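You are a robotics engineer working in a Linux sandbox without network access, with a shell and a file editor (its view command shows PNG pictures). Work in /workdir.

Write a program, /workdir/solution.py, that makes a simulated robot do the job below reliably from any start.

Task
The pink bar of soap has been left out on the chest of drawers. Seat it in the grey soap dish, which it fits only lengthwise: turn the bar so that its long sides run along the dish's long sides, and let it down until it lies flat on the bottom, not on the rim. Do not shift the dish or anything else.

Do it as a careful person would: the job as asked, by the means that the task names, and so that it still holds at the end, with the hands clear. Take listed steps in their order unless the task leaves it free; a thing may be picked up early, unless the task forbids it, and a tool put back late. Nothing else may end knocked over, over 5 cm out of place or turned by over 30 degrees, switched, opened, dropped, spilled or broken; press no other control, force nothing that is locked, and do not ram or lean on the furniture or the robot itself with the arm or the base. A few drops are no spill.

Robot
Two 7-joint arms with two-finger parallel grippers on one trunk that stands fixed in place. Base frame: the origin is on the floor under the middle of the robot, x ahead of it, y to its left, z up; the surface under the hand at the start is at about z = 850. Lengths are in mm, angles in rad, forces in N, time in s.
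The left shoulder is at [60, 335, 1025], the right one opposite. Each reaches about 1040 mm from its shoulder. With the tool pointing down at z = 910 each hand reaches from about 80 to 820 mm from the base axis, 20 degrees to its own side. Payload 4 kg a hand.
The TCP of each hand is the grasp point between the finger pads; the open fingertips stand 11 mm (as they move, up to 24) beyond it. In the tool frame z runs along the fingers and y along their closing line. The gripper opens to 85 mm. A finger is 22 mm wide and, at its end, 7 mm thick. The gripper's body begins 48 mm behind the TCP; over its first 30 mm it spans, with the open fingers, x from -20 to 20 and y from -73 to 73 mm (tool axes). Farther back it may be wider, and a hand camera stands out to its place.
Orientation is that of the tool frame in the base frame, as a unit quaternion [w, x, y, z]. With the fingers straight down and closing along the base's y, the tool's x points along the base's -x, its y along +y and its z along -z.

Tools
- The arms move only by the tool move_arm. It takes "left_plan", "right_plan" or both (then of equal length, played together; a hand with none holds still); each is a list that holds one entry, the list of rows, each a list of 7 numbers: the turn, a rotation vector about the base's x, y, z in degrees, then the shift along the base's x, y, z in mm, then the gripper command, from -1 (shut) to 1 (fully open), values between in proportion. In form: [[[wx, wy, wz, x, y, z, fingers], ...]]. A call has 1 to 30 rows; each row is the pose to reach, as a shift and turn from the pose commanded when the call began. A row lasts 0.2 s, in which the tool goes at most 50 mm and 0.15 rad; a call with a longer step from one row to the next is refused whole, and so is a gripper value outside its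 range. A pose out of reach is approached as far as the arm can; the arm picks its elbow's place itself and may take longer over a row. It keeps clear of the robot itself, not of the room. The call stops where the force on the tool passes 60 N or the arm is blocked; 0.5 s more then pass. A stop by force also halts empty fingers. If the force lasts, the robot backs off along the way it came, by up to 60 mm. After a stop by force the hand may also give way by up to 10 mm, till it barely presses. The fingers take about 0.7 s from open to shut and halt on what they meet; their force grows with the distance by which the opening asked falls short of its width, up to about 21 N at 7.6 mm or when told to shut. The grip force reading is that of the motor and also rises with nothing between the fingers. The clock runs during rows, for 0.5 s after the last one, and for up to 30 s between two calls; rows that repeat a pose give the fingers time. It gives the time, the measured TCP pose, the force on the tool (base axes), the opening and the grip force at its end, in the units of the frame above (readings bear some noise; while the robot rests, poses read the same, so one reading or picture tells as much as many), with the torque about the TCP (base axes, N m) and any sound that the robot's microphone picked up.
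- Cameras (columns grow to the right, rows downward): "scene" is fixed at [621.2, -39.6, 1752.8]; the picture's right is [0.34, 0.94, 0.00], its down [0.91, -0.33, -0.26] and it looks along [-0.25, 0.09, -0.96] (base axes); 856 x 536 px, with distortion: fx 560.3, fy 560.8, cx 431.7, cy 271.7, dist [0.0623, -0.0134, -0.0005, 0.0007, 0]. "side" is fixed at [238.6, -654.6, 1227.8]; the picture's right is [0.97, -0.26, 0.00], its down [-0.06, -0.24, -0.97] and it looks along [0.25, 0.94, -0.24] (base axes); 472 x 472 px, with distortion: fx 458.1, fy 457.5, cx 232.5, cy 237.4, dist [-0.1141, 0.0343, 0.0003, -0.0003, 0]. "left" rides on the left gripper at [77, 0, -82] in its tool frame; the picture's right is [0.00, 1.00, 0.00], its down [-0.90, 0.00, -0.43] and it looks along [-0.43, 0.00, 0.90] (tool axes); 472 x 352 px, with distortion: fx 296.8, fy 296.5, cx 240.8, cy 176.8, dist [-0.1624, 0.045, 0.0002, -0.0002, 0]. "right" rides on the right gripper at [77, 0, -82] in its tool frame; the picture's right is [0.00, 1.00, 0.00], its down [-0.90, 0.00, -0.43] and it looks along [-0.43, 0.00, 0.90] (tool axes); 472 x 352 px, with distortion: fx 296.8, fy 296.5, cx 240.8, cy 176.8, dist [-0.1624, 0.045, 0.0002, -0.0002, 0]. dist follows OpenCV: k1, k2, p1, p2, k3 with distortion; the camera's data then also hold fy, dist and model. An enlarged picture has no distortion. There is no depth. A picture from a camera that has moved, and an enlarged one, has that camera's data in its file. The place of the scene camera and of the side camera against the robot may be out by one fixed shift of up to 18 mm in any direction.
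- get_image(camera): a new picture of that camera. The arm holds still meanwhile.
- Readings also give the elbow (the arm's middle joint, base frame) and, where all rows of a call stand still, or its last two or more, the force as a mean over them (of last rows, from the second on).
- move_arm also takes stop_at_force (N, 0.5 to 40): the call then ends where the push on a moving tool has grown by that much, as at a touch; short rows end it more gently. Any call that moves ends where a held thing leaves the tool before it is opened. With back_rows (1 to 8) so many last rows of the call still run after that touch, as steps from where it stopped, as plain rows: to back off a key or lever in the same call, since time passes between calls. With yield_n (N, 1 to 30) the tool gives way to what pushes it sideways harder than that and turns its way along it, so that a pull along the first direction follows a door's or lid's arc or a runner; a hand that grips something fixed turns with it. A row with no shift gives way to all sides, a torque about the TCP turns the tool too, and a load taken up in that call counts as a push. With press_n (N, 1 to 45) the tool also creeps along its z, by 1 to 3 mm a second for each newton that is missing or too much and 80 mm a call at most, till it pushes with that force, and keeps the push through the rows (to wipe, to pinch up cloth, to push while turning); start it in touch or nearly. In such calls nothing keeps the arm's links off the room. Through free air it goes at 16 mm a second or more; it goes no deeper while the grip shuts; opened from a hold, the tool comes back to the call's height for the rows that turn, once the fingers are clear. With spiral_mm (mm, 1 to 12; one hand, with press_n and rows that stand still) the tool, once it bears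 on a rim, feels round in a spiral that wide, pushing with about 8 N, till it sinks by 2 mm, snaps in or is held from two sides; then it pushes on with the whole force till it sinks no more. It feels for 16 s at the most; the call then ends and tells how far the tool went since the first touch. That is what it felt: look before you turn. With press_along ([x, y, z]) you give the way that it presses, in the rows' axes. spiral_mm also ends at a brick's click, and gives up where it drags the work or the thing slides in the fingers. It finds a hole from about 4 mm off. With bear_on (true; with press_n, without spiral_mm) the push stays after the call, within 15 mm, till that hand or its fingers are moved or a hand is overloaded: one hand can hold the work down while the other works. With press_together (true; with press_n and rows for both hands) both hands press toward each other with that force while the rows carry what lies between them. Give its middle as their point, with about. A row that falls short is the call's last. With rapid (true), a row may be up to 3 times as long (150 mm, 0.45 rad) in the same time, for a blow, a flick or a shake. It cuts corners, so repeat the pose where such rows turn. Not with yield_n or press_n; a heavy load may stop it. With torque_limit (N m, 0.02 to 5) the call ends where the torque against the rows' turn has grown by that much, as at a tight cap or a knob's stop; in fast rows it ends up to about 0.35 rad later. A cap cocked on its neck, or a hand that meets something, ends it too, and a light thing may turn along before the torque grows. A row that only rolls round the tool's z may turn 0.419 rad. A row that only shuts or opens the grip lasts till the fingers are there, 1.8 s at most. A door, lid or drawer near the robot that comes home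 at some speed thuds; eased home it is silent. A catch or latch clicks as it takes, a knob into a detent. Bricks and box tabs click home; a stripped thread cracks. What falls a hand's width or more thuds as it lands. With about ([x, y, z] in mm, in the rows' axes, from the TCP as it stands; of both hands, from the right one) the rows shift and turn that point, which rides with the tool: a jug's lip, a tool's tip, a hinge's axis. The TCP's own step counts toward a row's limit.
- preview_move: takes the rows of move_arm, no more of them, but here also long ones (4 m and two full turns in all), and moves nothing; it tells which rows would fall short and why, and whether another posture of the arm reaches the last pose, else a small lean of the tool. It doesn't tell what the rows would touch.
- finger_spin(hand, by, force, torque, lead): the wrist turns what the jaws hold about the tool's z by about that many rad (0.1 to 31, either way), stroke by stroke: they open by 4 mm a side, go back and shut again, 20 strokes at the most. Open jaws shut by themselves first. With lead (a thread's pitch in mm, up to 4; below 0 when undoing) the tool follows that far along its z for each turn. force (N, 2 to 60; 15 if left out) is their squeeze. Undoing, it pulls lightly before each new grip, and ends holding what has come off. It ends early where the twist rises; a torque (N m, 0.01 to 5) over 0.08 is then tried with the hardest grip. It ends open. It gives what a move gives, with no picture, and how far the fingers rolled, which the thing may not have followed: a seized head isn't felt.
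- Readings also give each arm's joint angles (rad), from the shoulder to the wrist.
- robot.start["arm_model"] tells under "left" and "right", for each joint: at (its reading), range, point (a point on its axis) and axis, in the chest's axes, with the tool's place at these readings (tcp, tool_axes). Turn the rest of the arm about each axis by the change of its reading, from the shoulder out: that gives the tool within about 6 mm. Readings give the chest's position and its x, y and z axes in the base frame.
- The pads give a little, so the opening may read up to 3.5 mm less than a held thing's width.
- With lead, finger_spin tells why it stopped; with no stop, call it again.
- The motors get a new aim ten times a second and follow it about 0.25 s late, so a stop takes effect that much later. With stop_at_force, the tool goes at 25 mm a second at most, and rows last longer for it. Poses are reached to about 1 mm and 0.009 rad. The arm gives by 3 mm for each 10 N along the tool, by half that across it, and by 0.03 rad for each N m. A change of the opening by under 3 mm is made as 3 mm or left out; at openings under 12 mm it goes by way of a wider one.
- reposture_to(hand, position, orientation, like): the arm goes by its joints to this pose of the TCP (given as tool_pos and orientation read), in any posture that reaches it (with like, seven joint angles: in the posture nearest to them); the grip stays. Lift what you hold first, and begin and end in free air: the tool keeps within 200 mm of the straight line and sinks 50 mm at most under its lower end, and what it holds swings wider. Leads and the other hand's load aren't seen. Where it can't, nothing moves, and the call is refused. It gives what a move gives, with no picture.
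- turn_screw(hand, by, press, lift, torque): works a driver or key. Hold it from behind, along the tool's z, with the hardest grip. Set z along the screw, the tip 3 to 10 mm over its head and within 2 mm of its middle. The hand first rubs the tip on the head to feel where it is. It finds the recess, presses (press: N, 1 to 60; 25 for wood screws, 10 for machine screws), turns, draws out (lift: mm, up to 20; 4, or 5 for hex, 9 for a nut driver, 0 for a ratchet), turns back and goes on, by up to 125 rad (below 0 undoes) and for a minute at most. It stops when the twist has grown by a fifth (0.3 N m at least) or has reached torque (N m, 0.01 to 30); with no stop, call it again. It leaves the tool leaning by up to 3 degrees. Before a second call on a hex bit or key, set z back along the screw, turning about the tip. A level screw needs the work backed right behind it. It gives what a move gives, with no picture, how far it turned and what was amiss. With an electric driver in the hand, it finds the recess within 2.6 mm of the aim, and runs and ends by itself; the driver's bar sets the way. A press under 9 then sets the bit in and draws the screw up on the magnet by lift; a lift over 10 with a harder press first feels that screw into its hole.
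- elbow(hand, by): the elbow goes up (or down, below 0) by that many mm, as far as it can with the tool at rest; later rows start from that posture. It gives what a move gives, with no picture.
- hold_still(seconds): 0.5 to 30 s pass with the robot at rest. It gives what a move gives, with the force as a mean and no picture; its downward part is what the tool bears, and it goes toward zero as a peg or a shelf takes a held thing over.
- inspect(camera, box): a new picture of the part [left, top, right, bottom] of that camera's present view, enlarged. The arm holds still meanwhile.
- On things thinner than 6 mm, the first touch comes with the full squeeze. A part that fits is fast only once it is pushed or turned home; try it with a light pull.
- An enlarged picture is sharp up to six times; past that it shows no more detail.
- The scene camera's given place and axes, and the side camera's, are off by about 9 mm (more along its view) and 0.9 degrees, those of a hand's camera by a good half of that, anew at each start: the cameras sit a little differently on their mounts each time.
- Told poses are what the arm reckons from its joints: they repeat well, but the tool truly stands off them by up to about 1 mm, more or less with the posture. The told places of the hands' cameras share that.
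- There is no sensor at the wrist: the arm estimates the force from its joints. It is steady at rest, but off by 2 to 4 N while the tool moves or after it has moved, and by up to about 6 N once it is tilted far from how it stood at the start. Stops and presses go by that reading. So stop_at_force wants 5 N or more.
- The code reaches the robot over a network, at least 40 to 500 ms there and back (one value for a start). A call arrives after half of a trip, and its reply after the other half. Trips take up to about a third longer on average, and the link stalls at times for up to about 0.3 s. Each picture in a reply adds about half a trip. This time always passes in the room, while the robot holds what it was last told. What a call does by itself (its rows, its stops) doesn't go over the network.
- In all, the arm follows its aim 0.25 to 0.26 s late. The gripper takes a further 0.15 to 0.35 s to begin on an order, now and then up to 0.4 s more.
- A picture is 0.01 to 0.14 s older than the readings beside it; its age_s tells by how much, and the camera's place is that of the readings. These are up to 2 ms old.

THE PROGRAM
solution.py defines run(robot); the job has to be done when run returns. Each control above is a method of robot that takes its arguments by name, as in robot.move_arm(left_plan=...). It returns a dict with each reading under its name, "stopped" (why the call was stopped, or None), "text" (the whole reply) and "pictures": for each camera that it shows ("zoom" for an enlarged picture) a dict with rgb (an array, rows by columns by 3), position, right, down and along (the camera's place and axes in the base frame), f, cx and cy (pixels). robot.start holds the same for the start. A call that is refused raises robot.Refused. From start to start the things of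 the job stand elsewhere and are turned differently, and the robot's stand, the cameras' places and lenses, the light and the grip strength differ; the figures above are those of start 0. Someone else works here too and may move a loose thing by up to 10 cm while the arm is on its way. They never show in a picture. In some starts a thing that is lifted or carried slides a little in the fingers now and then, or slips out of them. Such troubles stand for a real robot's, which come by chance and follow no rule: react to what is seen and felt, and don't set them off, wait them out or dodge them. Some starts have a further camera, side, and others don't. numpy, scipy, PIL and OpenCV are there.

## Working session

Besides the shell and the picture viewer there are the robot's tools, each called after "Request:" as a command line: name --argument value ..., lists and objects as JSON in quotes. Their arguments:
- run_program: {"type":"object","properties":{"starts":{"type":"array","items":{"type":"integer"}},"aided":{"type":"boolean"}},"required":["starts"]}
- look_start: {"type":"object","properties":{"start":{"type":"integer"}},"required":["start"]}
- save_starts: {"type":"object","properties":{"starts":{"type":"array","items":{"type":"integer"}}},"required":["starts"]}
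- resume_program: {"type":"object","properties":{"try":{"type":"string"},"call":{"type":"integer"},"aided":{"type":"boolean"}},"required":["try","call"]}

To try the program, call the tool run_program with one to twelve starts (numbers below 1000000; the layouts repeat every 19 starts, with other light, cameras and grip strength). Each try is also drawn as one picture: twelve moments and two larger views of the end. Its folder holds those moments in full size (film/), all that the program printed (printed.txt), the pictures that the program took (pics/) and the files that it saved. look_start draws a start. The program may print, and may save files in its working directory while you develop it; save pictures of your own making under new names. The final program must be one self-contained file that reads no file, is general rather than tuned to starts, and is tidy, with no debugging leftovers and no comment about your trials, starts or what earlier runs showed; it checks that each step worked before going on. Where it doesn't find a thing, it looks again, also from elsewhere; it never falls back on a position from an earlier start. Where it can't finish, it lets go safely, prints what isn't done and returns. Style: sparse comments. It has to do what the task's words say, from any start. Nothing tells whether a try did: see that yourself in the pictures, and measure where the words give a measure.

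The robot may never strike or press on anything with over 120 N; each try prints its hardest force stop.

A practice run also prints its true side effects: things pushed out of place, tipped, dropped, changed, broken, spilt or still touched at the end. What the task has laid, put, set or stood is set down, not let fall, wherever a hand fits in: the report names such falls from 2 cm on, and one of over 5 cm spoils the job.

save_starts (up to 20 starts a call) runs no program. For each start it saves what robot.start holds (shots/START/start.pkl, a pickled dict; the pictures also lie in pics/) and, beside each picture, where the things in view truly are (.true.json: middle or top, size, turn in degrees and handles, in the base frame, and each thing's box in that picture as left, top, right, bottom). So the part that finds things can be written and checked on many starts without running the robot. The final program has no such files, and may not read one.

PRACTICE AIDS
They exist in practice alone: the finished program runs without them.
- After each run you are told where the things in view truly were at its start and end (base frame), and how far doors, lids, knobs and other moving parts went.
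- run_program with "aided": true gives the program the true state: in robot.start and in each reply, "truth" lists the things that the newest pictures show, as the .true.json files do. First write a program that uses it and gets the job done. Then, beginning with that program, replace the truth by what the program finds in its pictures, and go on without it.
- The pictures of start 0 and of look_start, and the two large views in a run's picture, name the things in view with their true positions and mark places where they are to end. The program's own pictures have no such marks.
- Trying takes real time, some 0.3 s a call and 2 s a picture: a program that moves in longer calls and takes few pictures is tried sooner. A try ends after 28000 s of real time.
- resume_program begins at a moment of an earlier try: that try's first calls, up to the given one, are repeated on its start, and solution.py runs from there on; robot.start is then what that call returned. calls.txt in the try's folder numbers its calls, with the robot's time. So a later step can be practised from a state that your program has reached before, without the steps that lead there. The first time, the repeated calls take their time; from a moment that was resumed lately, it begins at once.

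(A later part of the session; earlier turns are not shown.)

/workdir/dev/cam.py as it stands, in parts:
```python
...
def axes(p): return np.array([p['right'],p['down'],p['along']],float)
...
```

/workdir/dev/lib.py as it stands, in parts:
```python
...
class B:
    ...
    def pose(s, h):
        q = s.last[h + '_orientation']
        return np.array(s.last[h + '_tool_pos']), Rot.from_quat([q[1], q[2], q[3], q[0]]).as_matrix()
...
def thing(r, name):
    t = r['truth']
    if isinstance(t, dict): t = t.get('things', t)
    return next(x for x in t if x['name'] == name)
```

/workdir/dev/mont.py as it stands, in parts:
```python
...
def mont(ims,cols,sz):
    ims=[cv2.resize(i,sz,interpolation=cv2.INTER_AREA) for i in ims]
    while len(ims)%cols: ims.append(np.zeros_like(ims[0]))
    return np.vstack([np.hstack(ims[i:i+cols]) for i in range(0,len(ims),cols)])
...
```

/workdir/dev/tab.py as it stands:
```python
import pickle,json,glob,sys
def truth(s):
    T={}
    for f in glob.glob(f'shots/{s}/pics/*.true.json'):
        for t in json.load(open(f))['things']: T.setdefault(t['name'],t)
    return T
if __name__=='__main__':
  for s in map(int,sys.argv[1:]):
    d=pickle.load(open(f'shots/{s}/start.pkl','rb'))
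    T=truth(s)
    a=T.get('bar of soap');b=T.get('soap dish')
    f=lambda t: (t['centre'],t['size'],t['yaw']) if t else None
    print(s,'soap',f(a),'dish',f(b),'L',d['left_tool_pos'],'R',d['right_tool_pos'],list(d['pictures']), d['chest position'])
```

View /workdir/dev/m.png

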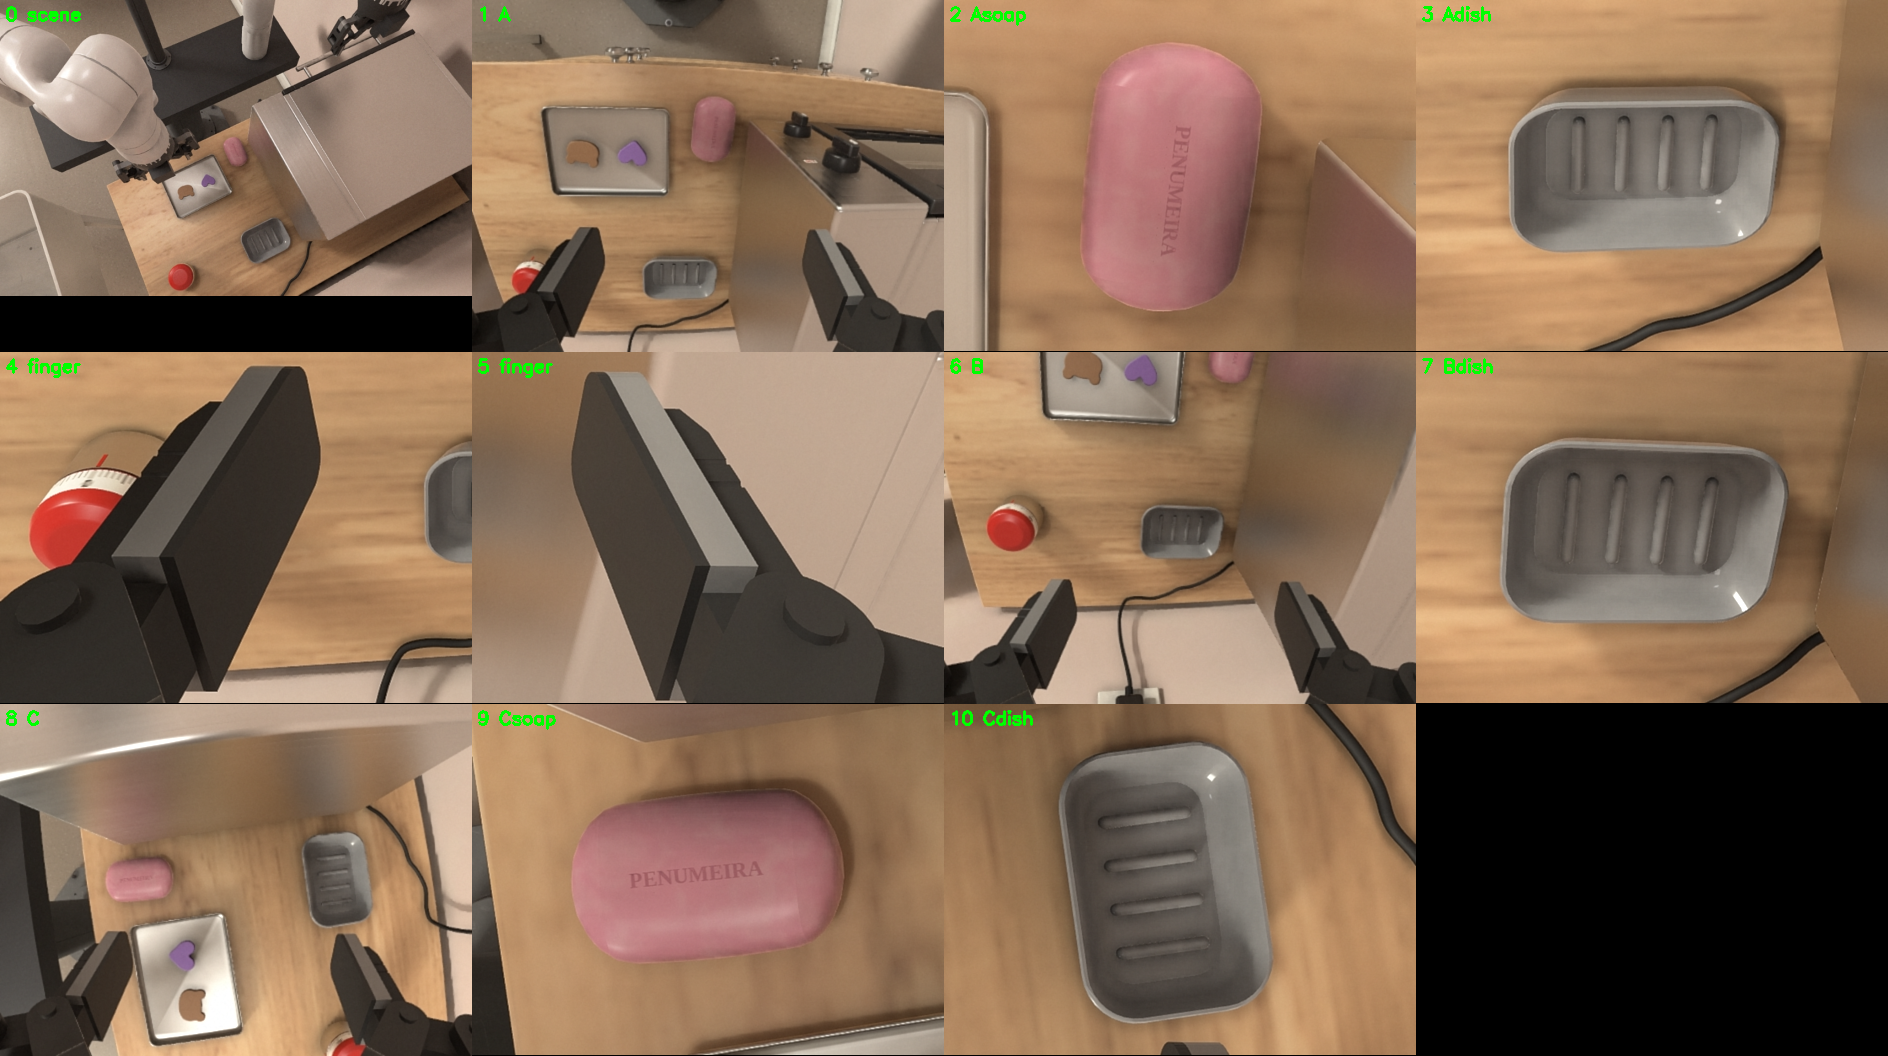

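```bash
cd /workdir; cut -c1-260 runs/005_start7/printed.txt | head -70; cat dev/e3.py; cat runs/005_start7/calls.txt | cut -c1-120 | head -40
```

```text
    held ['bar of soap', [503.0, 154.0, 865.0], [87.0, 57.0, 30.0], -44.0, 11, [845.0, 885.0]]
    held ['soap dish', [555.0, 44.0, 862.0], [125.0, 90.0, 24.0], 106.0, 0, [850.0, 874.0]]
go right [ 490  100 1000] -> [489.6, 100.3, 999.9] [-4.1, 1.0, 3.0] 38.1 None [] 35.5
go right [ 490  100 1000] -> [490.4, 99.8, 1000.4] [-1.8, 1.0, 3.0] 72.1 None [] 39.0
go right [517.9 139.6 952.3] -> [518.5, 139.7, 952.4] [-3.1, 0.7, 2.4] 72.1 None [] 40.3
    hover ['bar of soap', [503.0, 154.0, 865.0], [87.0, 57.0, 30.0], -44.0, 11, [845.0, 885.0]]
    hover ['soap dish', [555.0, 44.0, 862.0], [125.0, 90.0, 24.0], 106.0, 0, [850.0, 874.0]]
go right [503. 154. 875.] -> [502.4, 153.9, 874.1] [-2.0, -0.1, 4.2] 72.1 None [] 45.2
    down ['bar of soap', [503.0, 154.0, 865.0], [87.0, 57.0, 30.0], -44.0, 11, [845.0, 885.0]]
    down ['soap dish', [555.0, 44.0, 862.0], [125.0, 90.0, 24.0], 106.0, 0, [850.0, 874.0]]
go right [502.4 153.9 874.1] -> [502.6, 154.2, 874.7] [-1.9, -0.1, 4.2] 54.4 None [] 48.0
    shut ['bar of soap', [503.0, 154.0, 865.0], [87.0, 57.0, 30.0], -44.0, 10, [845.0, 885.0]]
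    shut ['soap dish', [555.0, 44.0, 862.0], [125.0, 90.0, 24.0], 106.0, 0, [850.0, 874.0]]
24.5
go right [503. 144. 935.] -> [502.8, 143.8, 935.7] [-4.2, -0.9, 1.5] 54.4 None [] 50.6
    lift ['bar of soap', [503.0, 144.0, 925.0], [87.0, 57.0, 30.0], -44.0, 10, [906.0, 945.0]]
    lift ['soap dish', [555.0, 44.0, 862.0], [125.0, 90.0, 24.0], 106.0, 0, [850.0, 874.0]]
[ 586.6 -510.7 1288.2] 100.00864589976506
25.549734954054642
go right [ 500.  -20. 1050.] -> [499.5, -19.8, 1048.8] [-3.1, 1.6, 2.9] 54.4 None [] 54.1
    show ['bar of soap', [500.0, -24.0, 1041.0], [87.0, 57.0, 30.0], -80.0, 27, [1004.0, 1077.0]]
    show ['soap dish', [555.0, 44.0, 862.0], [125.0, 90.0, 24.0], 106.0, 0, [850.0, 874.0]]
go right [ 500.  -20. 1050.] -> [499.8, -20.5, 1050.4] [-1.6, -1.0, 1.5] 54.4 None [] 58.8
    show ['bar of soap', [501.0, -24.0, 1041.0], [87.0, 57.0, 30.0], -20.0, 18, [1011.0, 1071.0]]
    show ['soap dish', [555.0, 44.0, 862.0], [125.0, 90.0, 24.0], 106.0, 0, [850.0, 874.0]]
go right [555.  44. 962.] -> [555.0, 44.1, 961.7] [-2.5, 1.8, 2.0] 54.4 None [] 63.4
    above ['bar of soap', [555.0, 44.0, 952.0], [87.0, 57.0, 30.0], -74.0, 10, [933.0, 972.0]]
    above ['soap dish', [555.0, 44.0, 862.0], [125.0, 90.0, 24.0], 106.0, 0, [850.0, 874.0]]
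go right [555.  44. 907.] -> [555.6, 43.9, 906.6] [-4.0, -0.7, 2.9] 54.4 None [] 65.4
    above ['bar of soap', [555.0, 44.0, 897.0], [87.0, 57.0, 30.0], -74.0, 10, [877.0, 917.0]]
    above ['soap dish', [555.0, 44.0, 862.0], [125.0, 90.0, 24.0], 106.0, 0, [850.0, 874.0]]
go right [555.  44. 867.] -> [555.0, 45.0, 884.7] [-5.4, -0.3, 3.5] 53.6 stopped in row 11 (right hand): the force on the tool changed by as much as was asked; the commanded pose now lies on the row's line, as far along as the tool got [] 69.1
    in ['bar of soap', [555.0, 45.0, 875.0], [87.0, 57.0, 30.0], -74.0, 6, [856.0, 893.0]]
    in ['soap dish', [555.0, 44.0, 862.0], [125.0, 90.0, 24.0], 106.0, 0, [850.0, 874.0]]
go right [555.   45.  884.7] -> [554.8, 43.8, 883.7] [-4.8, 0.4, 0.9] 63.6 None [] 72.5
    open ['bar of soap', [555.0, 43.0, 875.0], [87.0, 57.0, 30.0], -74.0, 6, [858.0, 893.0]]
    open ['soap dish', [555.0, 43.0, 862.0], [125.0, 90.0, 24.0], 106.0, 0, [850.0, 875.0]]
go right [555.  44. 962.] -> [555.2, 44.0, 963.6] [-0.9, 2.5, 1.3] 65.3 None [] 75.7
    end ['bar of soap', [555.0, 44.0, 874.0], [87.0, 57.0, 30.0], -74.0, 0, [859.0, 889.0]]
    end ['soap dish', [554.0, 43.0, 862.0], [125.0, 90.0, 24.0], 106.0, 0, [850.0, 874.0]]
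def T(b, robot, tag=''):
    r = b.pic('right', tag=tag)
    for n in ('bar of soap', 'soap dish'):
        try: print('   ', tag, list(thing(r, n).values()))
        except StopIteration: pass
    return r
def zoom(b, cam, X, half):
    p = b.pic(cam)['pictures'][cam]; b.log.pop()
    c = (X - p['position']) @ axes(p).T
    u, v = proj(p, X)[0]; h = half * p['f'] / c[2]
    b.pic(cam, [int(u - h), int(v - h), int(u + h), int(v + h)], tag='z')
def run(robot):
    b = B(robot); b.g['right'] = -0.1
    robot.hold_still(seconds=3)
    r = T(b, robot, 'held')
    t = thing(r, 'bar of soap'); soap = np.array(t['centre']); yaw = t['yaw']
    d = thing(r, 'soap dish'); dish = np.array(d['centre'])
    b.go('right', [490, 100, 1000])
    R = Rz(yaw) @ Rv([0, 15, 0]) @ Rz(180) @ DOWN
    b.go('right', [490, 100, 1000], R, g=0.7)
    tcp = soap + [0, 0, 10]
    b.go('right', tcp - 80 * R[:, 2], R); T(b, robot, 'hover')
    b.go('right', tcp, mm=5, stop_at_force=6); T(b, robot, 'down')
    b.go('right', b.pose('right')[0], g=-1); T(b, robot, 'shut'); print(b.last['right_grip_force'])
    b.go('right', tcp + [0, -10, 60], mm=15); T(b, robot, 'lift')
    S = robot.get_image(camera='side')['pictures']['side']['position']
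    X = np.array([500, -20, 1050.]); az = np.degrees(np.arctan2(X[1] - S[1], X[0] - S[0])); print(S, az)
    el = np.degrees(np.arctan2(S[2] - X[2], np.hypot(*(X - S)[:2]))); print(el)
    for k in (0, 90):
        y2 = az + k - 180
        R2 = Rv(el * np.array([-np.sin(np.radians(az)), np.cos(np.radians(az)), 0])) @ Rz(y2 - yaw) @ R
        b.go('right', X, R2); T(b, robot, 'show'); zoom(b, 'side', X - [0, 0, 10], 70)
    R3 = Rz(d['yaw'] - 180 - yaw) @ R
    b.go('right', dish + [0, 0, 100], R3); T(b, robot, 'above')
    b.go('right', dish + [0, 0, 45], R3); T(b, robot, 'above')
    b.go('right', dish + [0, 0, 5], mm=3, stop_at_force=6); T(b, robot, 'in'); zoom(b, 'side', dish, 90)
    b.go('right', b.pose('right')[0], g=0.52); T(b, robot, 'open')
    b.go('right', dish + [0, 0, 100], mm=10); T(b, robot, 'end'); zoom(b, 'side', dish, 90)
    b.save()
1 1.2 s move_arm
2 3.6 s move_arm
3 7.4 s move_arm
4 11.1 s move_arm
5 14.7 s move_arm
6 17.0 s move_arm
7 17.4 s get_image
8 19.0 s move_arm
9 19.4 s get_image
10 22.4 s move_arm
11 22.9 s get_image
12 23.5 s inspect
13 26.4 s move_arm
14 26.8 s get_image
15 27.4 s inspect
16 29.0 s move_arm
17 29.4 s get_image
18 33.5 s hold_still
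19 34.0 s get_image
20 35.5 s move_arm
21 39.0 s move_arm
22 40.3 s move_arm
23 40.7 s get_image
24 45.2 s move_arm
25 45.6 s get_image
26 48.0 s move_arm
27 48.5 s get_image
28 50.6 s move_arm
29 51.0 s get_image
30 51.7 s get_image
31 54.1 s move_arm
32 54.6 s get_image
33 55.2 s get_image
34 55.9 s inspect
35 58.8 s move_arm
36 59.2 s get_image
37 59.9 s get_image
38 60.5 s inspect
39 63.4 s move_arm
40 63.9 s get_image
```

```bash
cd /workdir/dev; cat > a_head.py <<'E'
"""Seat the pink bar of soap lengthwise in the grey soap dish.

Lengths are in mm and angles in rad, in the robot's base frame. A pose is (place, rotation matrix).
"""
import itertools

import cv2
import numpy as np
from scipy.ndimage import binary_fill_holes, distance_transform_edt, gaussian_filter1d
from scipy.spatial.transform import Rotation

DEG = np.pi / 180
UP = np.array([0.0, 0.0, 1.0])
DOWN = np.diag([-1.0, 1.0, -1.0])
TOP = 850.0
RIM, RIBS = TOP + 24, TOP + 9
OVEN_DEPTH, OVEN_WIDTH, OVEN_FOOT, OVEN_TOP = 330.0, 430.0, TOP + 15, TOP + 255
CAMERA_PLACE = np.array([77.0, 0.0, -82.0])
CAMERA_AXIS = np.array([-0.43, 0.0, 0.903])


class Setback(Exception):
    """A step did not work out: look again and plan anew."""


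# ---------------------------------------------------------------- geometry

def rot(v):
    return Rotation.from_rotvec(v).as_matrix()


def rotvec(R):
    return Rotation.from_matrix(R).as_rotvec()


def yawed(angle):
    return rot(np.multiply.outer(angle, UP))


def unit(v):
    return v / np.maximum(np.linalg.norm(v, axis=-1, keepdims=True), 1e-9)


def swing(a, b):
    """Rotation vector of the shortest turn from direction a to direction b."""
    a, b = unit(a), unit(b)
    return unit(np.cross(a, b)) * np.arccos(np.clip(np.sum(a * b, -1, keepdims=True), -1, 1))


def lean_and_yaw(R):
    lean = swing(UP, R[:, 2])
    flat = rot(-lean) @ R
    return lean, np.arctan2(flat[1, 0], flat[0, 0])


def wrap(angle, period=2 * np.pi):
    return (angle + period / 2) % period - period / 2


def placed(points, pose):
    return points @ np.swapaxes(pose[1], -1, -2) + pose[0][..., None, :]


def compose(a, b):
    return a[0] + (a[1] @ b[0][..., None])[..., 0], a[1] @ b[1]


def inverse(pose):
    back = np.swapaxes(pose[1], -1, -2)
    return -(back @ pose[0][..., None])[..., 0], back


def nudged(pose, change):
    return pose[0] + change[:3], rot(change[3:]) @ pose[1]


def box_distance(points, half, radius=0.0):
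    """Signed distance from a rounded box about the origin."""
    q = abs(points) - half + radius
    return np.linalg.norm(np.maximum(q, 0), axis=-1) + np.minimum(q.max(-1), 0) - radius


# ---------------------------------------------------------------- shapes

def mirrored(points, axes):
    for axis in axes:
        points = np.vstack([points, points * (1 - 2 * np.eye(3)[axis])])
    return points


def soap_points():
    t = np.linspace(0.03, np.pi / 2 - 0.03, 12)
    r = (np.cos(t) ** 3 + np.sin(t) ** 3) ** (-1 / 3)
    sections = [(0, 28.5, 15.0), (14, 28.3, 14.9), (22, 28.0, 14.8), (27, 27.3, 14.7), (32, 25.8, 14.4),
                (36, 22.9, 13.8), (39, 19.3, 12.7), (41.5, 14.3, 11.1), (43, 9.9, 8.9), (43.5, 7.0, 7.0)]
    quarter = [np.c_[np.full(len(t), x), b * r * np.cos(t), c * r * np.sin(t)] for x, b, c in sections]
    return mirrored(np.vstack(quarter), (0, 1, 2))


def dish_points():
    t = np.linspace(0, np.pi / 2, 10)
    levels = [(62.2, 44.8, 25, 12), (62.2, 44.8, 25, 11), (50, 35, 15, -12)]
    quarter = [np.c_[a - r + r * np.cos(t), b - r + r * np.sin(t), np.full(len(t), z)] for a, b, r, z in levels]
    return mirrored(np.vstack(quarter), (0, 1))


class Thing:
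    """A convex outline with a tint: log(R/G) and log(B/G), less those of the wood."""

    def __init__(self, name, slot, points, corner, tint, contrast):
        self.name, self.slot, self.points, self.corner = name, slot, points, corner
        self.tint, self.contrast = np.array(tint), np.array(contrast, np.float32)
        self.half = points.max(0)


SOAP = Thing('bar of soap', slice(6, 12), soap_points(), 22, (0.17, 0.35), (1, 1))
DISH = Thing('soap dish', slice(12, 18), dish_points(), 25, (-0.18, 0.25), (-1, 1))


def fingertip(width):
    """How far the fingertips stand beyond the TCP at this opening."""
    return np.sqrt(57.5 ** 2 - (width / 2 - 5.5) ** 2) - 33


def finger_points(width):
    """Points round the finger on the tool's +y side, from the pad's tip up to the knuckle."""
    inner, tip = width / 2, fingertip(width)
    profile = [(8, 0, 0), (8, 7, 0), (11, 0, 3), (11, 7, 3), (7, 13.5, 6), (7.5, 16, 11), (9, 19, 17),
               (11, 0, 38), (11, 23, 25), (14, 32, 44), (19, 14, 48)]
    points = [(x, inner + out, tip - back) for x, out, back in profile] + [(15, 61 + width / 7, -65)]
    return mirrored(np.array(points), (0,))


def hand_spheres(width):
    """The hand as rows of (x, y, z, radius) in the tool frame; radius 0 marks the fingers."""
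    fingers = np.pad(mirrored(finger_points(width), (1,)), ((0, 0), (0, 1)))
    wrist = [(0, 0, -z, 41) for z in range(100, 260, 15)] + [(0, 0, -265, 52), (0, 0, -310, 66)]
    plug_box = [(-58, y, z, 6) for y in (-13, 13) for z in (-80, -108)]
    cameras = [(82, 0, -92, 23)] + [(72, y, -145, 20) for y in (-30, 0, 30)]
    return np.vstack([fingers, wrist, plug_box, cameras])


E
cat > b_see.py <<'E'
# ---------------------------------------------------------------- seeing

CELL = 2.0
CORNER = np.array([150.0, -500.0])
GRID = np.dstack(np.meshgrid(np.arange(CORNER[0], 1000, CELL), np.arange(CORNER[1], 600, CELL), indexing='ij'))


class View:
    """A picture with its camera. The mount is the camera's error, shared by all of its pictures."""

    def __init__(self, picture, mount, hidden=()):
        self.mount = mount
        self.axes = np.array([picture['right'], picture['down'], picture['along']], float)
        self.position = np.array(picture['position'], float)
        self.focal = np.array([picture['f'], picture.get('fy', picture['f'])])
        self.centre = np.array([picture['cx'], picture['cy']])
        self.dist = picture.get('dist', np.zeros(5))
        rgb = np.asarray(picture['rgb'], np.float32)
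        self.size = np.array(rgb.shape[1::-1])
        self.logs = np.log(rgb + 12)
        smooth = np.log(cv2.GaussianBlur(rgb, (0, 0), 0.8) + 3)
        tint = smooth[..., [0, 2]] - smooth[..., 1:2]
        self.tint = tint - self.wood_tint(tint[::3, ::3].reshape(-1, 2))
        self.hidden = hidden

    @staticmethod
    def wood_tint(tints):
        wood = np.array([0.28, -0.32], np.float32)
        for radius in (0.15, 0.12, 0.09, 0.09, 0.09):
            near = tints[np.linalg.norm(tints - wood, axis=1) < radius]
            if len(near) > 200:
                wood = near.mean(0)
        return wood

    def eye(self):
        return self.position + self.mount[:3] @ self.axes

    def project(self, points, change=0.0):
        mount = self.mount + change
        p = (points - self.position - mount[:3] @ self.axes) @ (rot(mount[3:]) @ self.axes).T
        x, y = (p[..., k] / np.maximum(p[..., 2], 1.0) for k in (0, 1))
        k1, k2, p1, p2, k3 = self.dist
        r2 = np.minimum(x * x + y * y, 2.0)
        k = 1 + r2 * (k1 + r2 * (k2 + r2 * k3))
        bent = np.stack([x * k + 2 * p1 * x * y + p2 * r2, y * k + 2 * p2 * x * y + p1 * r2], -1)
        return np.clip(bent * self.focal + self.centre, -1e4, 1e4)

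    def scale(self, point):
        return self.focal[0] / max((point - self.eye()) @ self.axes[2], 1.0)

    @staticmethod
    def sample(image, uv):
        return cv2.remap(image, uv.astype(np.float32), None, cv2.INTER_LINEAR, borderMode=cv2.BORDER_REPLICATE)

    def shows(self, uv):
        """Which of these pixels lie in the picture and not behind the fingers or what they hold."""
        mask = np.full(self.size[::-1], 255, np.uint8)
        for points in self.hidden:
            hull = cv2.convexHull(self.project(points).astype(np.int32))
            cv2.fillConvexPoly(mask, hull, 0)
            cv2.polylines(mask, [hull], True, 0, int(5 * self.scale(points[0])) + 1)
        inside = ((uv > 3) & (uv < self.size - 4)).all(-1)
        u, v = np.moveaxis(np.clip(uv, 0, self.size - 1).astype(int), -1, 0)
        return inside & (mask[v, u] > 0)

    def plan_view(self, image, z):
        """The image laid on the grid at height z, and where it is seen."""
        uv = self.project(np.dstack([GRID, np.full(GRID.shape[:2], z)]))
        return self.sample(image, uv), self.shows(uv)

    def likeness(self, tint, spread=0.15):
        return 1 / (1 + (np.linalg.norm(self.tint - np.float32(tint), axis=-1) / spread) ** 6)


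def candidates(view, thing, near=None):
    """The three level poses at which the thing's footprint best matches its tint, with their scores."""
    like = view.likeness(thing.tint, 0.2)
    if thing is DISH:
        like = np.maximum(like, 0.6 * view.likeness(SOAP.tint, 0.2))
    like, seen = view.plan_view(like, TOP + 18)
    signed = ((2 * like - 1) * seen).astype(np.float32)
    span = np.arange(-42, 43) * CELL
    offsets = np.dstack(np.meshgrid(span, span, indexing='ij'))
    yaws = np.arange(0, 180, 10) * DEG
    scores = []
    for yaw in yaws:
        d = box_distance(offsets @ yawed(yaw)[:2, :2], thing.half[:2], thing.corner)
        inside, ring = (d < -1) & (d > -20), (d > 3) & (d < 13)
        scores.append(cv2.filter2D(signed, -1, inside / inside.sum() - ring / ring.sum()))
    score, turn = np.max(scores, 0), np.argmax(scores, 0)
    if near is not None:
        score[np.linalg.norm(GRID - near[:2], axis=-1) > 140] = 0
    found = []
    while len(found) < 3 and score.max() > 0.45:
        best = np.unravel_index(score.argmax(), score.shape)
        found.append(((np.r_[GRID[best], TOP + thing.half[2]], yawed(yaws[turn[best]])), score[best]))
        score[np.linalg.norm(GRID - GRID[best], axis=-1) < 30] = 0
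    return found


def outline(view, thing, pose, count=90):
    """Evenly spaced points of the thing's silhouette, in its own frame, and their normals in the picture."""
    uv = view.project(placed(thing.points, pose))
    loop = cv2.convexHull(uv.astype(np.float32), returnPoints=False)[:, 0]
    loop = np.r_[loop, loop[0]]
    sides = np.diff(uv[loop], axis=0)
    length = np.r_[0, np.cumsum(np.linalg.norm(sides, axis=1))]
    at = (np.arange(count) + 0.5) / count * length[-1]
    points = np.stack([np.interp(at, length, column) for column in thing.points[loop].T], 1)
    return points, unit(sides[np.clip(np.searchsorted(length, at) - 1, 0, None)][:, ::-1] * [1, -1])


def edges(view, thing, uv, normals, span):
    """Along each normal: the sharpest step near to where the thing's tint ends, and whether there is one."""
    t = np.arange(-span - 8, span + 8, 0.5)
    lines = uv[:, None] + normals[:, None] * t[:, None]
    along = (normals[:, ::-1] * [-1, 1])[:, None]
    image = np.dstack([view.tint @ thing.contrast, view.logs])
    profiles = np.mean([view.sample(image, lines + k * along) for k in range(-2, 3)], 0)
    drop = -10 * gaussian_filter1d(profiles[..., 0], 4, axis=1, order=1) * (abs(t) < span + 2) * view.shows(lines)
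    slope = gaussian_filter1d(profiles[..., 1:], 1.5, axis=1, order=1)
    sharp = np.linalg.norm(slope - 0.7 * slope.mean(-1, keepdims=True), axis=-1)
    window = np.exp(-0.5 * ((t - t[drop.argmax(1), None] - 0.5) / 2) ** 2)
    peak = np.clip((sharp * window).argmax(1), 1, len(t) - 2)
    before, top, after = (sharp[np.arange(len(uv)), peak + k] for k in (-1, 0, 1))
    fine = np.clip(0.5 * (before - after) / np.minimum(before - 2 * top + after, -1e-6), -1, 1)
    return uv + normals * (t[peak] + 0.5 * fine)[:, None], drop.max(1) > 0.08


def fit_outline(view, thing, pose, covariance, spans):
    """Robust Kalman update of (mount, soap, dish) from the thing's silhouette.

    Returns the change, the new covariance, and the shares of the outline that are in sight and that fit.
    """
    prior = np.linalg.inv(covariance)
    change = np.zeros(18)
    scale = view.scale(pose[0])
    for span in spans:
        points, normals = outline(view, thing, nudged(pose, change[thing.slot]))

        def pixels(x):
            return view.project(placed(points, nudged(pose, x[thing.slot])), x[:6])

        visible = view.shows(pixels(change))
        found, strong = edges(view, thing, pixels(change), normals, span * scale)
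        for _ in range(3):
            miss = [np.sum((pixels(change + step) - found) * normals, 1) / scale
                    for step in np.vstack([np.zeros(18), 1e-4 * np.eye(18)])]
            jacobian = (np.array(miss[1:]) - miss[0]) / 1e-4
            weight = visible * strong / (1 + (miss[0] / (0.35 * span)) ** 2) ** 2 / (0.3 * span + 0.1) ** 2
            information = prior + (jacobian * weight) @ jacobian.T
            change = change - np.linalg.solve(information, prior @ change + jacobian @ (weight * miss[0]))
    fitting = visible & strong & (abs(miss[0]) < max(0.9, 0.8 / scale))
    return change, np.linalg.inv(information), visible.mean(), fitting.mean()


class Belief:
    """The poses of the bar and the dish and the error of the hand camera's mount, estimated together."""

    FLAT = np.array([20, 20, 0.4, 0.4 * DEG, 0.4 * DEG, 20 * DEG])
    ANYHOW = np.array([20, 20, 10, 10 * DEG, 10 * DEG, 20 * DEG])
    DRIFT = np.array([0.5, 0.5, 0.3, 0.1 * DEG, 0.1 * DEG, 0.2 * DEG])

    def __init__(self):
        self.mount = np.zeros(6)
        self.poses = {}
        self.covariance = np.diag(np.r_[2.5, 2.5, 5, [0.4 * DEG] * 3, self.FLAT, self.FLAT] ** 2)

    def forgetting(self, thing, spread, axes=np.eye(3)):
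        covariance = self.covariance.copy()
        covariance[thing.slot] = covariance[:, thing.slot] = 0
        turn = np.kron(np.eye(2), axes)
        covariance[thing.slot, thing.slot] = turn @ np.diag(spread ** 2) @ turn.T
        return covariance

    def accept(self, thing, pose, change, covariance):
        self.poses[thing] = pose
        self.poses = {other: nudged(at, change[other.slot]) for other, at in self.poses.items()}
        self.mount += change[:6]
        self.covariance = covariance

    def observe(self, view, thing, guess, spread, axes=np.eye(3), least=0.55):
        """Fit the thing near the guess. If it is where it was before, join the two sightings."""
        change, covariance, visible, fitting = fit_outline(
            view, thing, guess, self.forgetting(thing, spread, axes), (12, 8, 5, 3, 2, 1.5))
        if fitting < max(least, 0.65 * visible):
            return False
        if thing in self.poses:
            before, now = self.poses[thing], nudged(guess, change[thing.slot])
            loose = self.covariance.copy()
            loose[thing.slot, thing.slot] += np.diag(self.DRIFT ** 2)
            if np.linalg.norm(now[0] - before[0]) < 20:
                joint = fit_outline(view, thing, before, loose, (12, 8, 5, 3, 2, 1.5))
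                if joint[3] > fitting - 0.1 and joint[0] @ np.linalg.solve(loose, joint[0]) < 25:
                    guess, change, covariance = before, joint[0], joint[1]
        self.accept(thing, guess, change, covariance)
        return True


E
cat > t_coarse.py <<'E'
import pickle,sys,time,glob
exec(open('dev/a_head.py').read()+open('dev/b_see.py').read())
sys.path.insert(0,'dev')
from tab import truth
t0=time.time()
for s in list(range(25))+list(range(100,140)):
    d=pickle.load(open(f'shots/{s}/start.pkl','rb')); T=truth(s)
    v=View(d['pictures']['scene'],np.zeros(6)); o=[]
    for th in (SOAP,DISH):
        c=candidates(v,th)
        o.append(' '.join(f"{np.linalg.norm(p[0][:2]-T[th.name]['centre'][:2]):4.0f}/{sc:.2f}" for p,sc in c).ljust(32))
    print(s,*o)
print(time.time()-t0)
E
cd ..; python3 dev/t_coarse.py
```

```text
0   34/1.88   13/0.73   62/0.71      30/1.90  203/1.32  241/0.91   
1   20/1.91   50/0.73   11/0.64      21/1.79  194/0.91   29/0.81   
2   10/1.79   89/0.93   21/0.90      10/1.86  165/1.24  181/1.07   
3   13/1.93  113/1.13   19/0.72      14/1.69  370/1.15   43/0.82   
4   19/1.78   11/0.68   50/0.67      17/1.72  174/0.91  312/0.91   
5   23/1.87    9/0.73   53/0.72      23/1.86  162/1.24  182/1.10   
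6    8/1.78   94/1.19   28/0.84       6/1.88  144/1.22  143/1.15   
7  422/0.49                         172/0.97  153/0.76  201/0.71   
8    1/1.84   30/0.71   31/0.70       5/1.87  139/1.18  139/1.13   
9   17/1.91   32/0.72   37/0.71      18/1.85  138/1.26  128/1.05   
10   15/1.95  136/0.92   16/0.76      14/1.85  220/1.12   22/0.82   
11   21/1.74   77/0.87   40/0.73      16/1.81  205/1.12  354/0.91   
12   14/1.87   43/0.73   17/0.69      13/1.82  230/1.09   31/0.80   
13   14/1.90   20/0.74   42/0.68      14/1.85  191/1.31  242/1.16   
14   21/1.93   47/0.75   21/0.71      22/1.80  167/1.29  166/1.14   
15    7/1.61   37/0.80   23/0.47       9/1.73  305/0.94   28/0.80   
16   14/1.86   44/0.74   17/0.69      14/1.75  151/1.18  266/0.84   
17   13/1.86  103/0.73   37/0.71      14/1.78  166/1.33  168/1.13   
18    6/1.92   24/0.74   36/0.73       5/1.85  195/1.26  199/1.01   Traceback (most recent call last):
  File "/workdir/dev/t_coarse.py", line 7, in <module>
    d=pickle.load(open(f'shots/{s}/start.pkl','rb')); T=truth(s)
                  ~~~~^^^^^^^^^^^^^^^^^^^^^^^^^^^^^
FileNotFoundError: [Errno 2] No such file or directory: 'shots/19/start.pkl'
```

```bash
cd /workdir; sed -i 's/list(range(25))+//' dev/t_coarse.py; python3 dev/t_coarse.py | awk '{print $1,$2,$3,"|",$0}' | cut -d'|' -f2 | cut -c1-70
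cat > dev/t_bel.py <<'E'
import pickle,sys,time,glob
exec(open('dev/a_head.py').read()+open('dev/b_see.py').read())
np.set_printoptions(precision=2,suppress=True,linewidth=200)
M=pickle.load(open('dev/mounts.pkl','rb'))
def tool(l):
    q=l['last']['right_orientation']; return np.array(l['last']['right_tool_pos']),Rotation.from_quat(q[1:]+q[:1]).as_matrix()
def hid(l):
    f=finger_points(85); return [placed(f*[1,s,1],tool(l)) for s in (-1,1)]
out={}
for r in sorted(glob.glob('runs/006_*')):
    L={l['tag']:l for l in pickle.load(open(r+'/log.pkl','rb'))}; T={t['name']:t for l in L.values() for t in l['truth']}
    B=Belief(); print(r); t0=time.time(); views=[]
    for tag in 'AC':
        v=View(L[tag]['pic'],B.mount,hid(L[tag])); views.append(v)
        for th,k in ((SOAP,'soap'),(DISH,'dish')):
            if tag+k not in L: continue
            c=candidates(v,th)
            if not c: print('  none',tag,k); continue
            z=View(L[tag+k]['pic'],B.mount,hid(L[tag]))
            ok=B.observe(z,th,c[0][0],B.FLAT)
            if ok:
                p=B.poses[th]; print('  ',tag,k,'%.2f'%c[0][1],p[0]-T[th.name]['centre'],'%.1f'%(wrap(lean_and_yaw(p[1])[1]-T[th.name]['yaw']*DEG,np.pi)/DEG))
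            else: print('  ',tag,k,'fail',c[0][1])
    print('  mount',B.mount[:3],B.mount[3:]/DEG,'ref',M[r][3:],M[r][:3]/DEG,'sd',np.sqrt(np.diag(B.covariance))[:3],'%.1f s'%(time.time()-t0))
    out[r]=B.mount
pickle.dump(out,open('dev/mounts2.pkl','wb'))
E
python3 dev/t_bel.py
```

```text
 100   11/1.05  417/0.48  577/0.47       7/1.20  172/0.98  184/0.79   
 101    4/1.67   30/0.86   68/0.74       9/1.63  139/1.18  134/0.78   
 102   16/1.93   84/1.08   47/0.74      17/1.73  146/0.94  436/0.89   
 103   15/1.91   83/0.81   21/0.73      13/1.87  120/1.22  123/1.16   
 104   15/1.93   39/0.71   28/0.70      11/1.89  125/1.27  132/1.26   
 105    6/1.92   32/0.72   30/0.64       8/1.88  221/1.15  218/1.01   
 106    6/1.76   98/1.18   24/0.68      11/1.63  202/0.96   24/0.82   
 107   22/1.93   16/0.74   50/0.71      18/1.82  248/0.96  301/0.86   
 108    9/1.81   34/0.81   27/0.68      10/1.81  199/0.88   21/0.83   
 109   13/1.91   38/0.73   26/0.73      13/1.86  176/0.92  173/0.88   
 110   14/1.89   44/0.74   18/0.70      16/1.75  290/1.11   15/0.81   
 111    9/1.88   28/0.72   36/0.70      12/1.86  145/1.18  316/0.89   
 112   21/1.88   10/0.72   51/0.70      25/1.72  175/1.28  164/0.90   
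 113   13/1.90   18/0.75   42/0.72      13/1.81  207/1.33  211/1.07   
 114    9/1.88   38/0.75   24/0.71       5/1.87  223/1.26  258/0.89   
 115   14/1.87   30/0.70   39/0.62      11/1.82  168/0.92   38/0.81   
 116   10/1.84  104/0.94   37/0.88      11/1.85  152/1.19  164/1.02   
 117    3/1.92   97/0.85   33/0.75       2/1.85  353/1.25  331/1.14   
 118   20/1.91   39/0.75   34/0.70      24/1.81  204/0.95  208/0.88   
 119   18/1.84   48/0.71   14/0.69      18/1.84  197/1.16   17/0.81   
 120   11/1.64   82/0.96   22/0.84       7/1.83  128/1.19  132/0.96   
 121   21/1.80   51/0.72   16/0.71      19/1.78  184/0.92  175/0.82   
 122   15/1.84   78/0.80   45/0.70      16/1.71  143/1.19  146/0.92   
 123   19/1.85   41/0.68   26/0.68      16/1.75  126/1.23  136/1.05   
 124    2/1.94  114/1.06   31/0.72       7/1.85  213/1.06  214/0.85   
 125   34/1.89   23/0.77  107/0.71      28/1.64  219/1.08  378/0.87   
 126   18/1.86   47/0.73   16/0.70      19/1.86  228/0.95   30/0.83   
 127    9/1.88   37/0.79   22/0.71       9/1.79  196/0.92   22/0.81   
 128    4/1.92   26/0.77   34/0.74       6/1.53  176/1.24  180/1.14   
 129   20/1.86   50/0.72   14/0.70      26/1.59  325/1.26  320/0.94   
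 130   11/1.78   20/0.70   41/0.66      14/1.86  160/1.32  192/1.10   
 131    6/1.86   35/0.70   25/0.69       6/1.82  155/1.24  153/0.98   
 132    7/1.85   35/0.70   28/0.70       8/1.73  198/1.37  206/1.09   
 133    9/1.91   28/0.74   35/0.74      10/1.89  229/1.24  258/0.87   
 134   11/1.82   19/0.66   42/0.63      17/1.70  175/0.88   19/0.75   
 135    9/1.71   24/0.88   79/0.72       4/1.77  153/1.30  169/0.93   
 136    6/1.87   35/0.82   27/0.68       7/1.90  358/1.03   32/0.86   
 137   10/1.86   38/0.71   25/0.69       5/1.70  188/0.98  181/0.88   
 138   11/1.84  101/0.85   24/0.72      10/1.84  192/1.21  206/0.95   
 139    6/1.76   92/1.13   24/0.85       3/1.87  133/1.17  380/0.98   
 18.96152687072754
runs/006_start19
   A soap 1.92 [-0.23 -3.54 -0.07] -0.8
   A dish 1.64 [ 3.46 -8.25  0.06] -0.5
   C soap 1.91 [-0.58  0.34 -0.07] -0.3
   C dish 1.78 [ 1.08 -2.    0.3 ] -0.4
  mount [ 5.13 -0.76 -8.18] [ 0.28 -0.03  0.14] ref [ 3.11  1.5  -5.1 ] [-0.03 -0.19  0.48] sd [1.01 1.   0.48] 1.2 s
runs/006_start20
   A soap 1.92 [ 5.2  -1.53 -0.02] -0.3
   A dish 1.67 [2.24 1.13 0.15] 0.8
   C soap 1.90 [ 0.04  0.01 -0.32] -0.4
   C dish 1.76 [1.28 0.76 0.16] 0.8
  mount [ 0.05  0.3  -4.33] [-0.63 -0.21 -0.24] ref [-0.19  1.71 -1.8 ] [-0.82 -0.23 -0.68] sd [1.04 1.21 0.47] 1.2 s
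runs/006_start21
   A soap 1.78 [-2.53  3.87 -0.03] 0.3
   A dish 1.23 [-3.78  4.8   0.13] -0.2
   C soap 1.83 [ 0.14  0.09 -0.18] 0.0
   C dish 1.59 [ 0.6  -1.75  0.47] -0.5
  mount [-1.96  3.19 -2.43] [ 0.01  0.33 -0.27] ref [-3.62  2.75  1.25] [-0.    0.14 -0.1 ] sd [1.13 1.34 0.47] 1.2 s
runs/006_start22
   A soap 1.87 [-1.7   7.25 -0.09] -0.0
   A dish fail 1.3324282
   C soap 1.76 [ 0.47  1.04 -0.04] 0.1
   C dish 1.39 [-0.84 -1.66  0.19] -0.5
  mount [ -2.41   3.54 -10.58] [ 0.55  0.24 -0.13] ref [-1.51  3.72 -7.59] [0.47 0.35 0.25] sd [1.65 1.37 0.56] 1.1 s
runs/006_start23
   A soap 1.95 [-1.45  1.76  0.04] 0.3
   A dish 1.42 [-0.31  2.05  0.05] 0.5
   C soap 1.93 [-0.88  0.39 -0.06] 0.6
   C dish 1.65 [ 0.35 -0.36  0.31] 0.4
  mount [0.36 0.24 6.1 ] [-0.14  0.3  -0.1 ] ref [-0.68  1.34  8.97] [-0.34  0.22 -0.3 ] sd [0.97 1.32 0.46] 1.2 s
runs/006_start24
   A soap 1.86 [-1.79  3.22 -0.06] -0.0
   A dish 1.47 [-2.53  2.29  0.08] -0.7
   C soap 1.81 [-0.4   0.89 -0.12] 0.0
   C dish 1.70 [ 0.19 -1.35  0.47] -0.6
  mount [ 1.02  3.   -5.7 ] [ 0.26  0.11 -0.22] ref [ 0.52  3.41 -1.54] [ 0.14  0.09 -0.05] sd [1.12 1.32 0.51] 1.2 s
```

```bash
cd /workdir/dev; cat > c_room.py <<'E'
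# ---------------------------------------------------------------- the room

def run_mean(image, length, axis):
    """Mean over the next so many mm along a grid axis."""
    size = (1, int(length / CELL)) if axis == 0 else (int(length / CELL), 1)
    return cv2.blur(image, size, anchor=(0, 0), borderType=cv2.BORDER_CONSTANT)


def oven_evidence(view):
    """For each place of the oven's near front corner: how well its edges are borne out by this view."""
    image = cv2.GaussianBlur(view.logs, (0, 0), 0.7)

    def steps(z):
        plan, seen = view.plan_view(image, z)
        plan = cv2.GaussianBlur(plan, (0, 0), 0.7)
        return [np.clip(slope, -0.06, 0.06) * seen[..., None] for slope in np.gradient(plan, axis=(0, 1))]

    def strength(slope):
        return np.minimum(np.linalg.norm(slope, axis=-1), 0.06)

    foot, top = steps(OVEN_FOOT), steps(OVEN_TOP - 1)
    piece = OVEN_DEPTH / 5
    score = sum(run_mean(strength(run_mean(level[1], piece, 0)), OVEN_DEPTH - piece, 0) for level in (foot, top))
    score += 0.5 * strength(run_mean(top[0], 100, 1))
    uprights = np.zeros(GRID.shape[:2], np.float32)
    across = unit(GRID - view.eye()[:2])[..., None].astype(np.float32)
    for heights in np.linspace(OVEN_FOOT + 5, OVEN_TOP - 15, 12).reshape(3, 4):
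        slopes = [sx * across[:, :, 1] - sy * across[:, :, 0] for sx, sy in map(steps, heights)]
        uprights += strength(np.mean(slopes, 0)) / 3
    return score + uprights + 0.5 * np.roll(uprights, -int(OVEN_DEPTH / CELL), 0)


E
cat > t_oven.py <<'E'
import pickle,sys,time,glob
exec(open('dev/a_head.py').read()+open('dev/b_see.py').read()+open('dev/c_room.py').read())
sys.path.insert(0,'dev'); from mont import mont
np.set_printoptions(precision=2,suppress=True,linewidth=200)
M=pickle.load(open('dev/mounts2.pkl','rb'))
def tool(l):
    q=l['last']['right_orientation']; return np.array(l['last']['right_tool_pos']),Rotation.from_quat(q[1:]+q[:1]).as_matrix()
def hid(l):
    f=finger_points(85); return [placed(f*[1,s,1],tool(l)) for s in (-1,1)]
ims=[]
for r in sorted(glob.glob('runs/006_*')):
    L={l['tag']:l for l in pickle.load(open(r+'/log.pkl','rb'))}; T={t['name']:t for l in L.values() for t in l['truth']}
    c=np.array(T['mini oven temperature dial']['centre'][:2])+[15,-33]; t0=time.time()
    V={tag:View(L[tag]['pic'],M[r],hid(L[tag])) for tag in 'ABC'}
    E={k:oven_evidence(v) for k,v in V.items()}
    o=[]
    for comb in ('A','B','C','AC','ABC'):
        s=sum(E[k] for k in comb); i=np.unravel_index(s.argmax(),s.shape); far=np.linalg.norm(GRID-GRID[i],axis=-1)>15
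        o.append(f"{comb} {GRID[i]-c} {s[i]:.2f}/{s[far].max():.2f}")
    print(r,*o,'%.1f'%(time.time()-t0))
    for k in 'AC':
        im=cv2.resize(np.ascontiguousarray(L[k]['pic']['rgb'][:,:,::-1]),None,fx=1,fy=1)
        P=np.array([[c[0]+a,c[1]+b,z] for a,b,z in [(0,0,865),(330,0,865),(330,0,1105),(0,0,1105),(0,100,1105)]])
        for i,j in ((0,1),(1,2),(2,3),(3,0),(3,4)):
            for u in V[k].project(np.linspace(P[i],P[j],12)): cv2.circle(im,tuple(u.round().astype(int)),1,(0,255,0),-1)
        ims.append(im)
cv2.imwrite('dev/m.png',mont(ims,4,(472,352)))
E
cd ..; python3 dev/t_oven.py
```

```text
runs/006_start19 A [-2. -3.] 0.16/0.14 B [  64. -167.] 0.14/0.13 C [ 0. -3.] 0.16/0.12 AC [-2. -3.] 0.31/0.23 ABC [-2. -3.] 0.37/0.29 1.4
runs/006_start20 A [-114. -149.] 0.14/0.14 B [  -8. -187.] 0.14/0.13 C [   4. -181.] 0.12/0.11 AC [-8. -3.] 0.23/0.21 ABC [-8. -3.] 0.36/0.29 1.2
runs/006_start21 A [ 0. -2.] 0.16/0.14 B [  74. -250.] 0.10/0.10 C [  46. -146.] 0.13/0.12 AC [-4. -2.] 0.24/0.22 ABC [ 0. -2.] 0.30/0.27 1.0
runs/006_start22 A [  50. -174.] 0.13/0.11 B [ 212. -320.] 0.12/0.12 C [ 232. -290.] 0.11/0.10 AC [ 396. -192.] 0.19/0.18 ABC [ 246. -186.] 0.23/0.23 1.1
runs/006_start23 A [ -56. -145.] 0.13/0.12 B [   6. -289.] 0.12/0.10 C [ 2. -9.] 0.11/0.11 AC [-2. -9.] 0.23/0.21 ABC [-2. -9.] 0.31/0.25 1.1
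runs/006_start24 A [-4. -2.] 0.16/0.14 B [ -54. -218.] 0.13/0.12 C [  24. -144.] 0.12/0.12 AC [-4. -2.] 0.28/0.22 ABC [-4. -2.] 0.35/0.31 1.0
```

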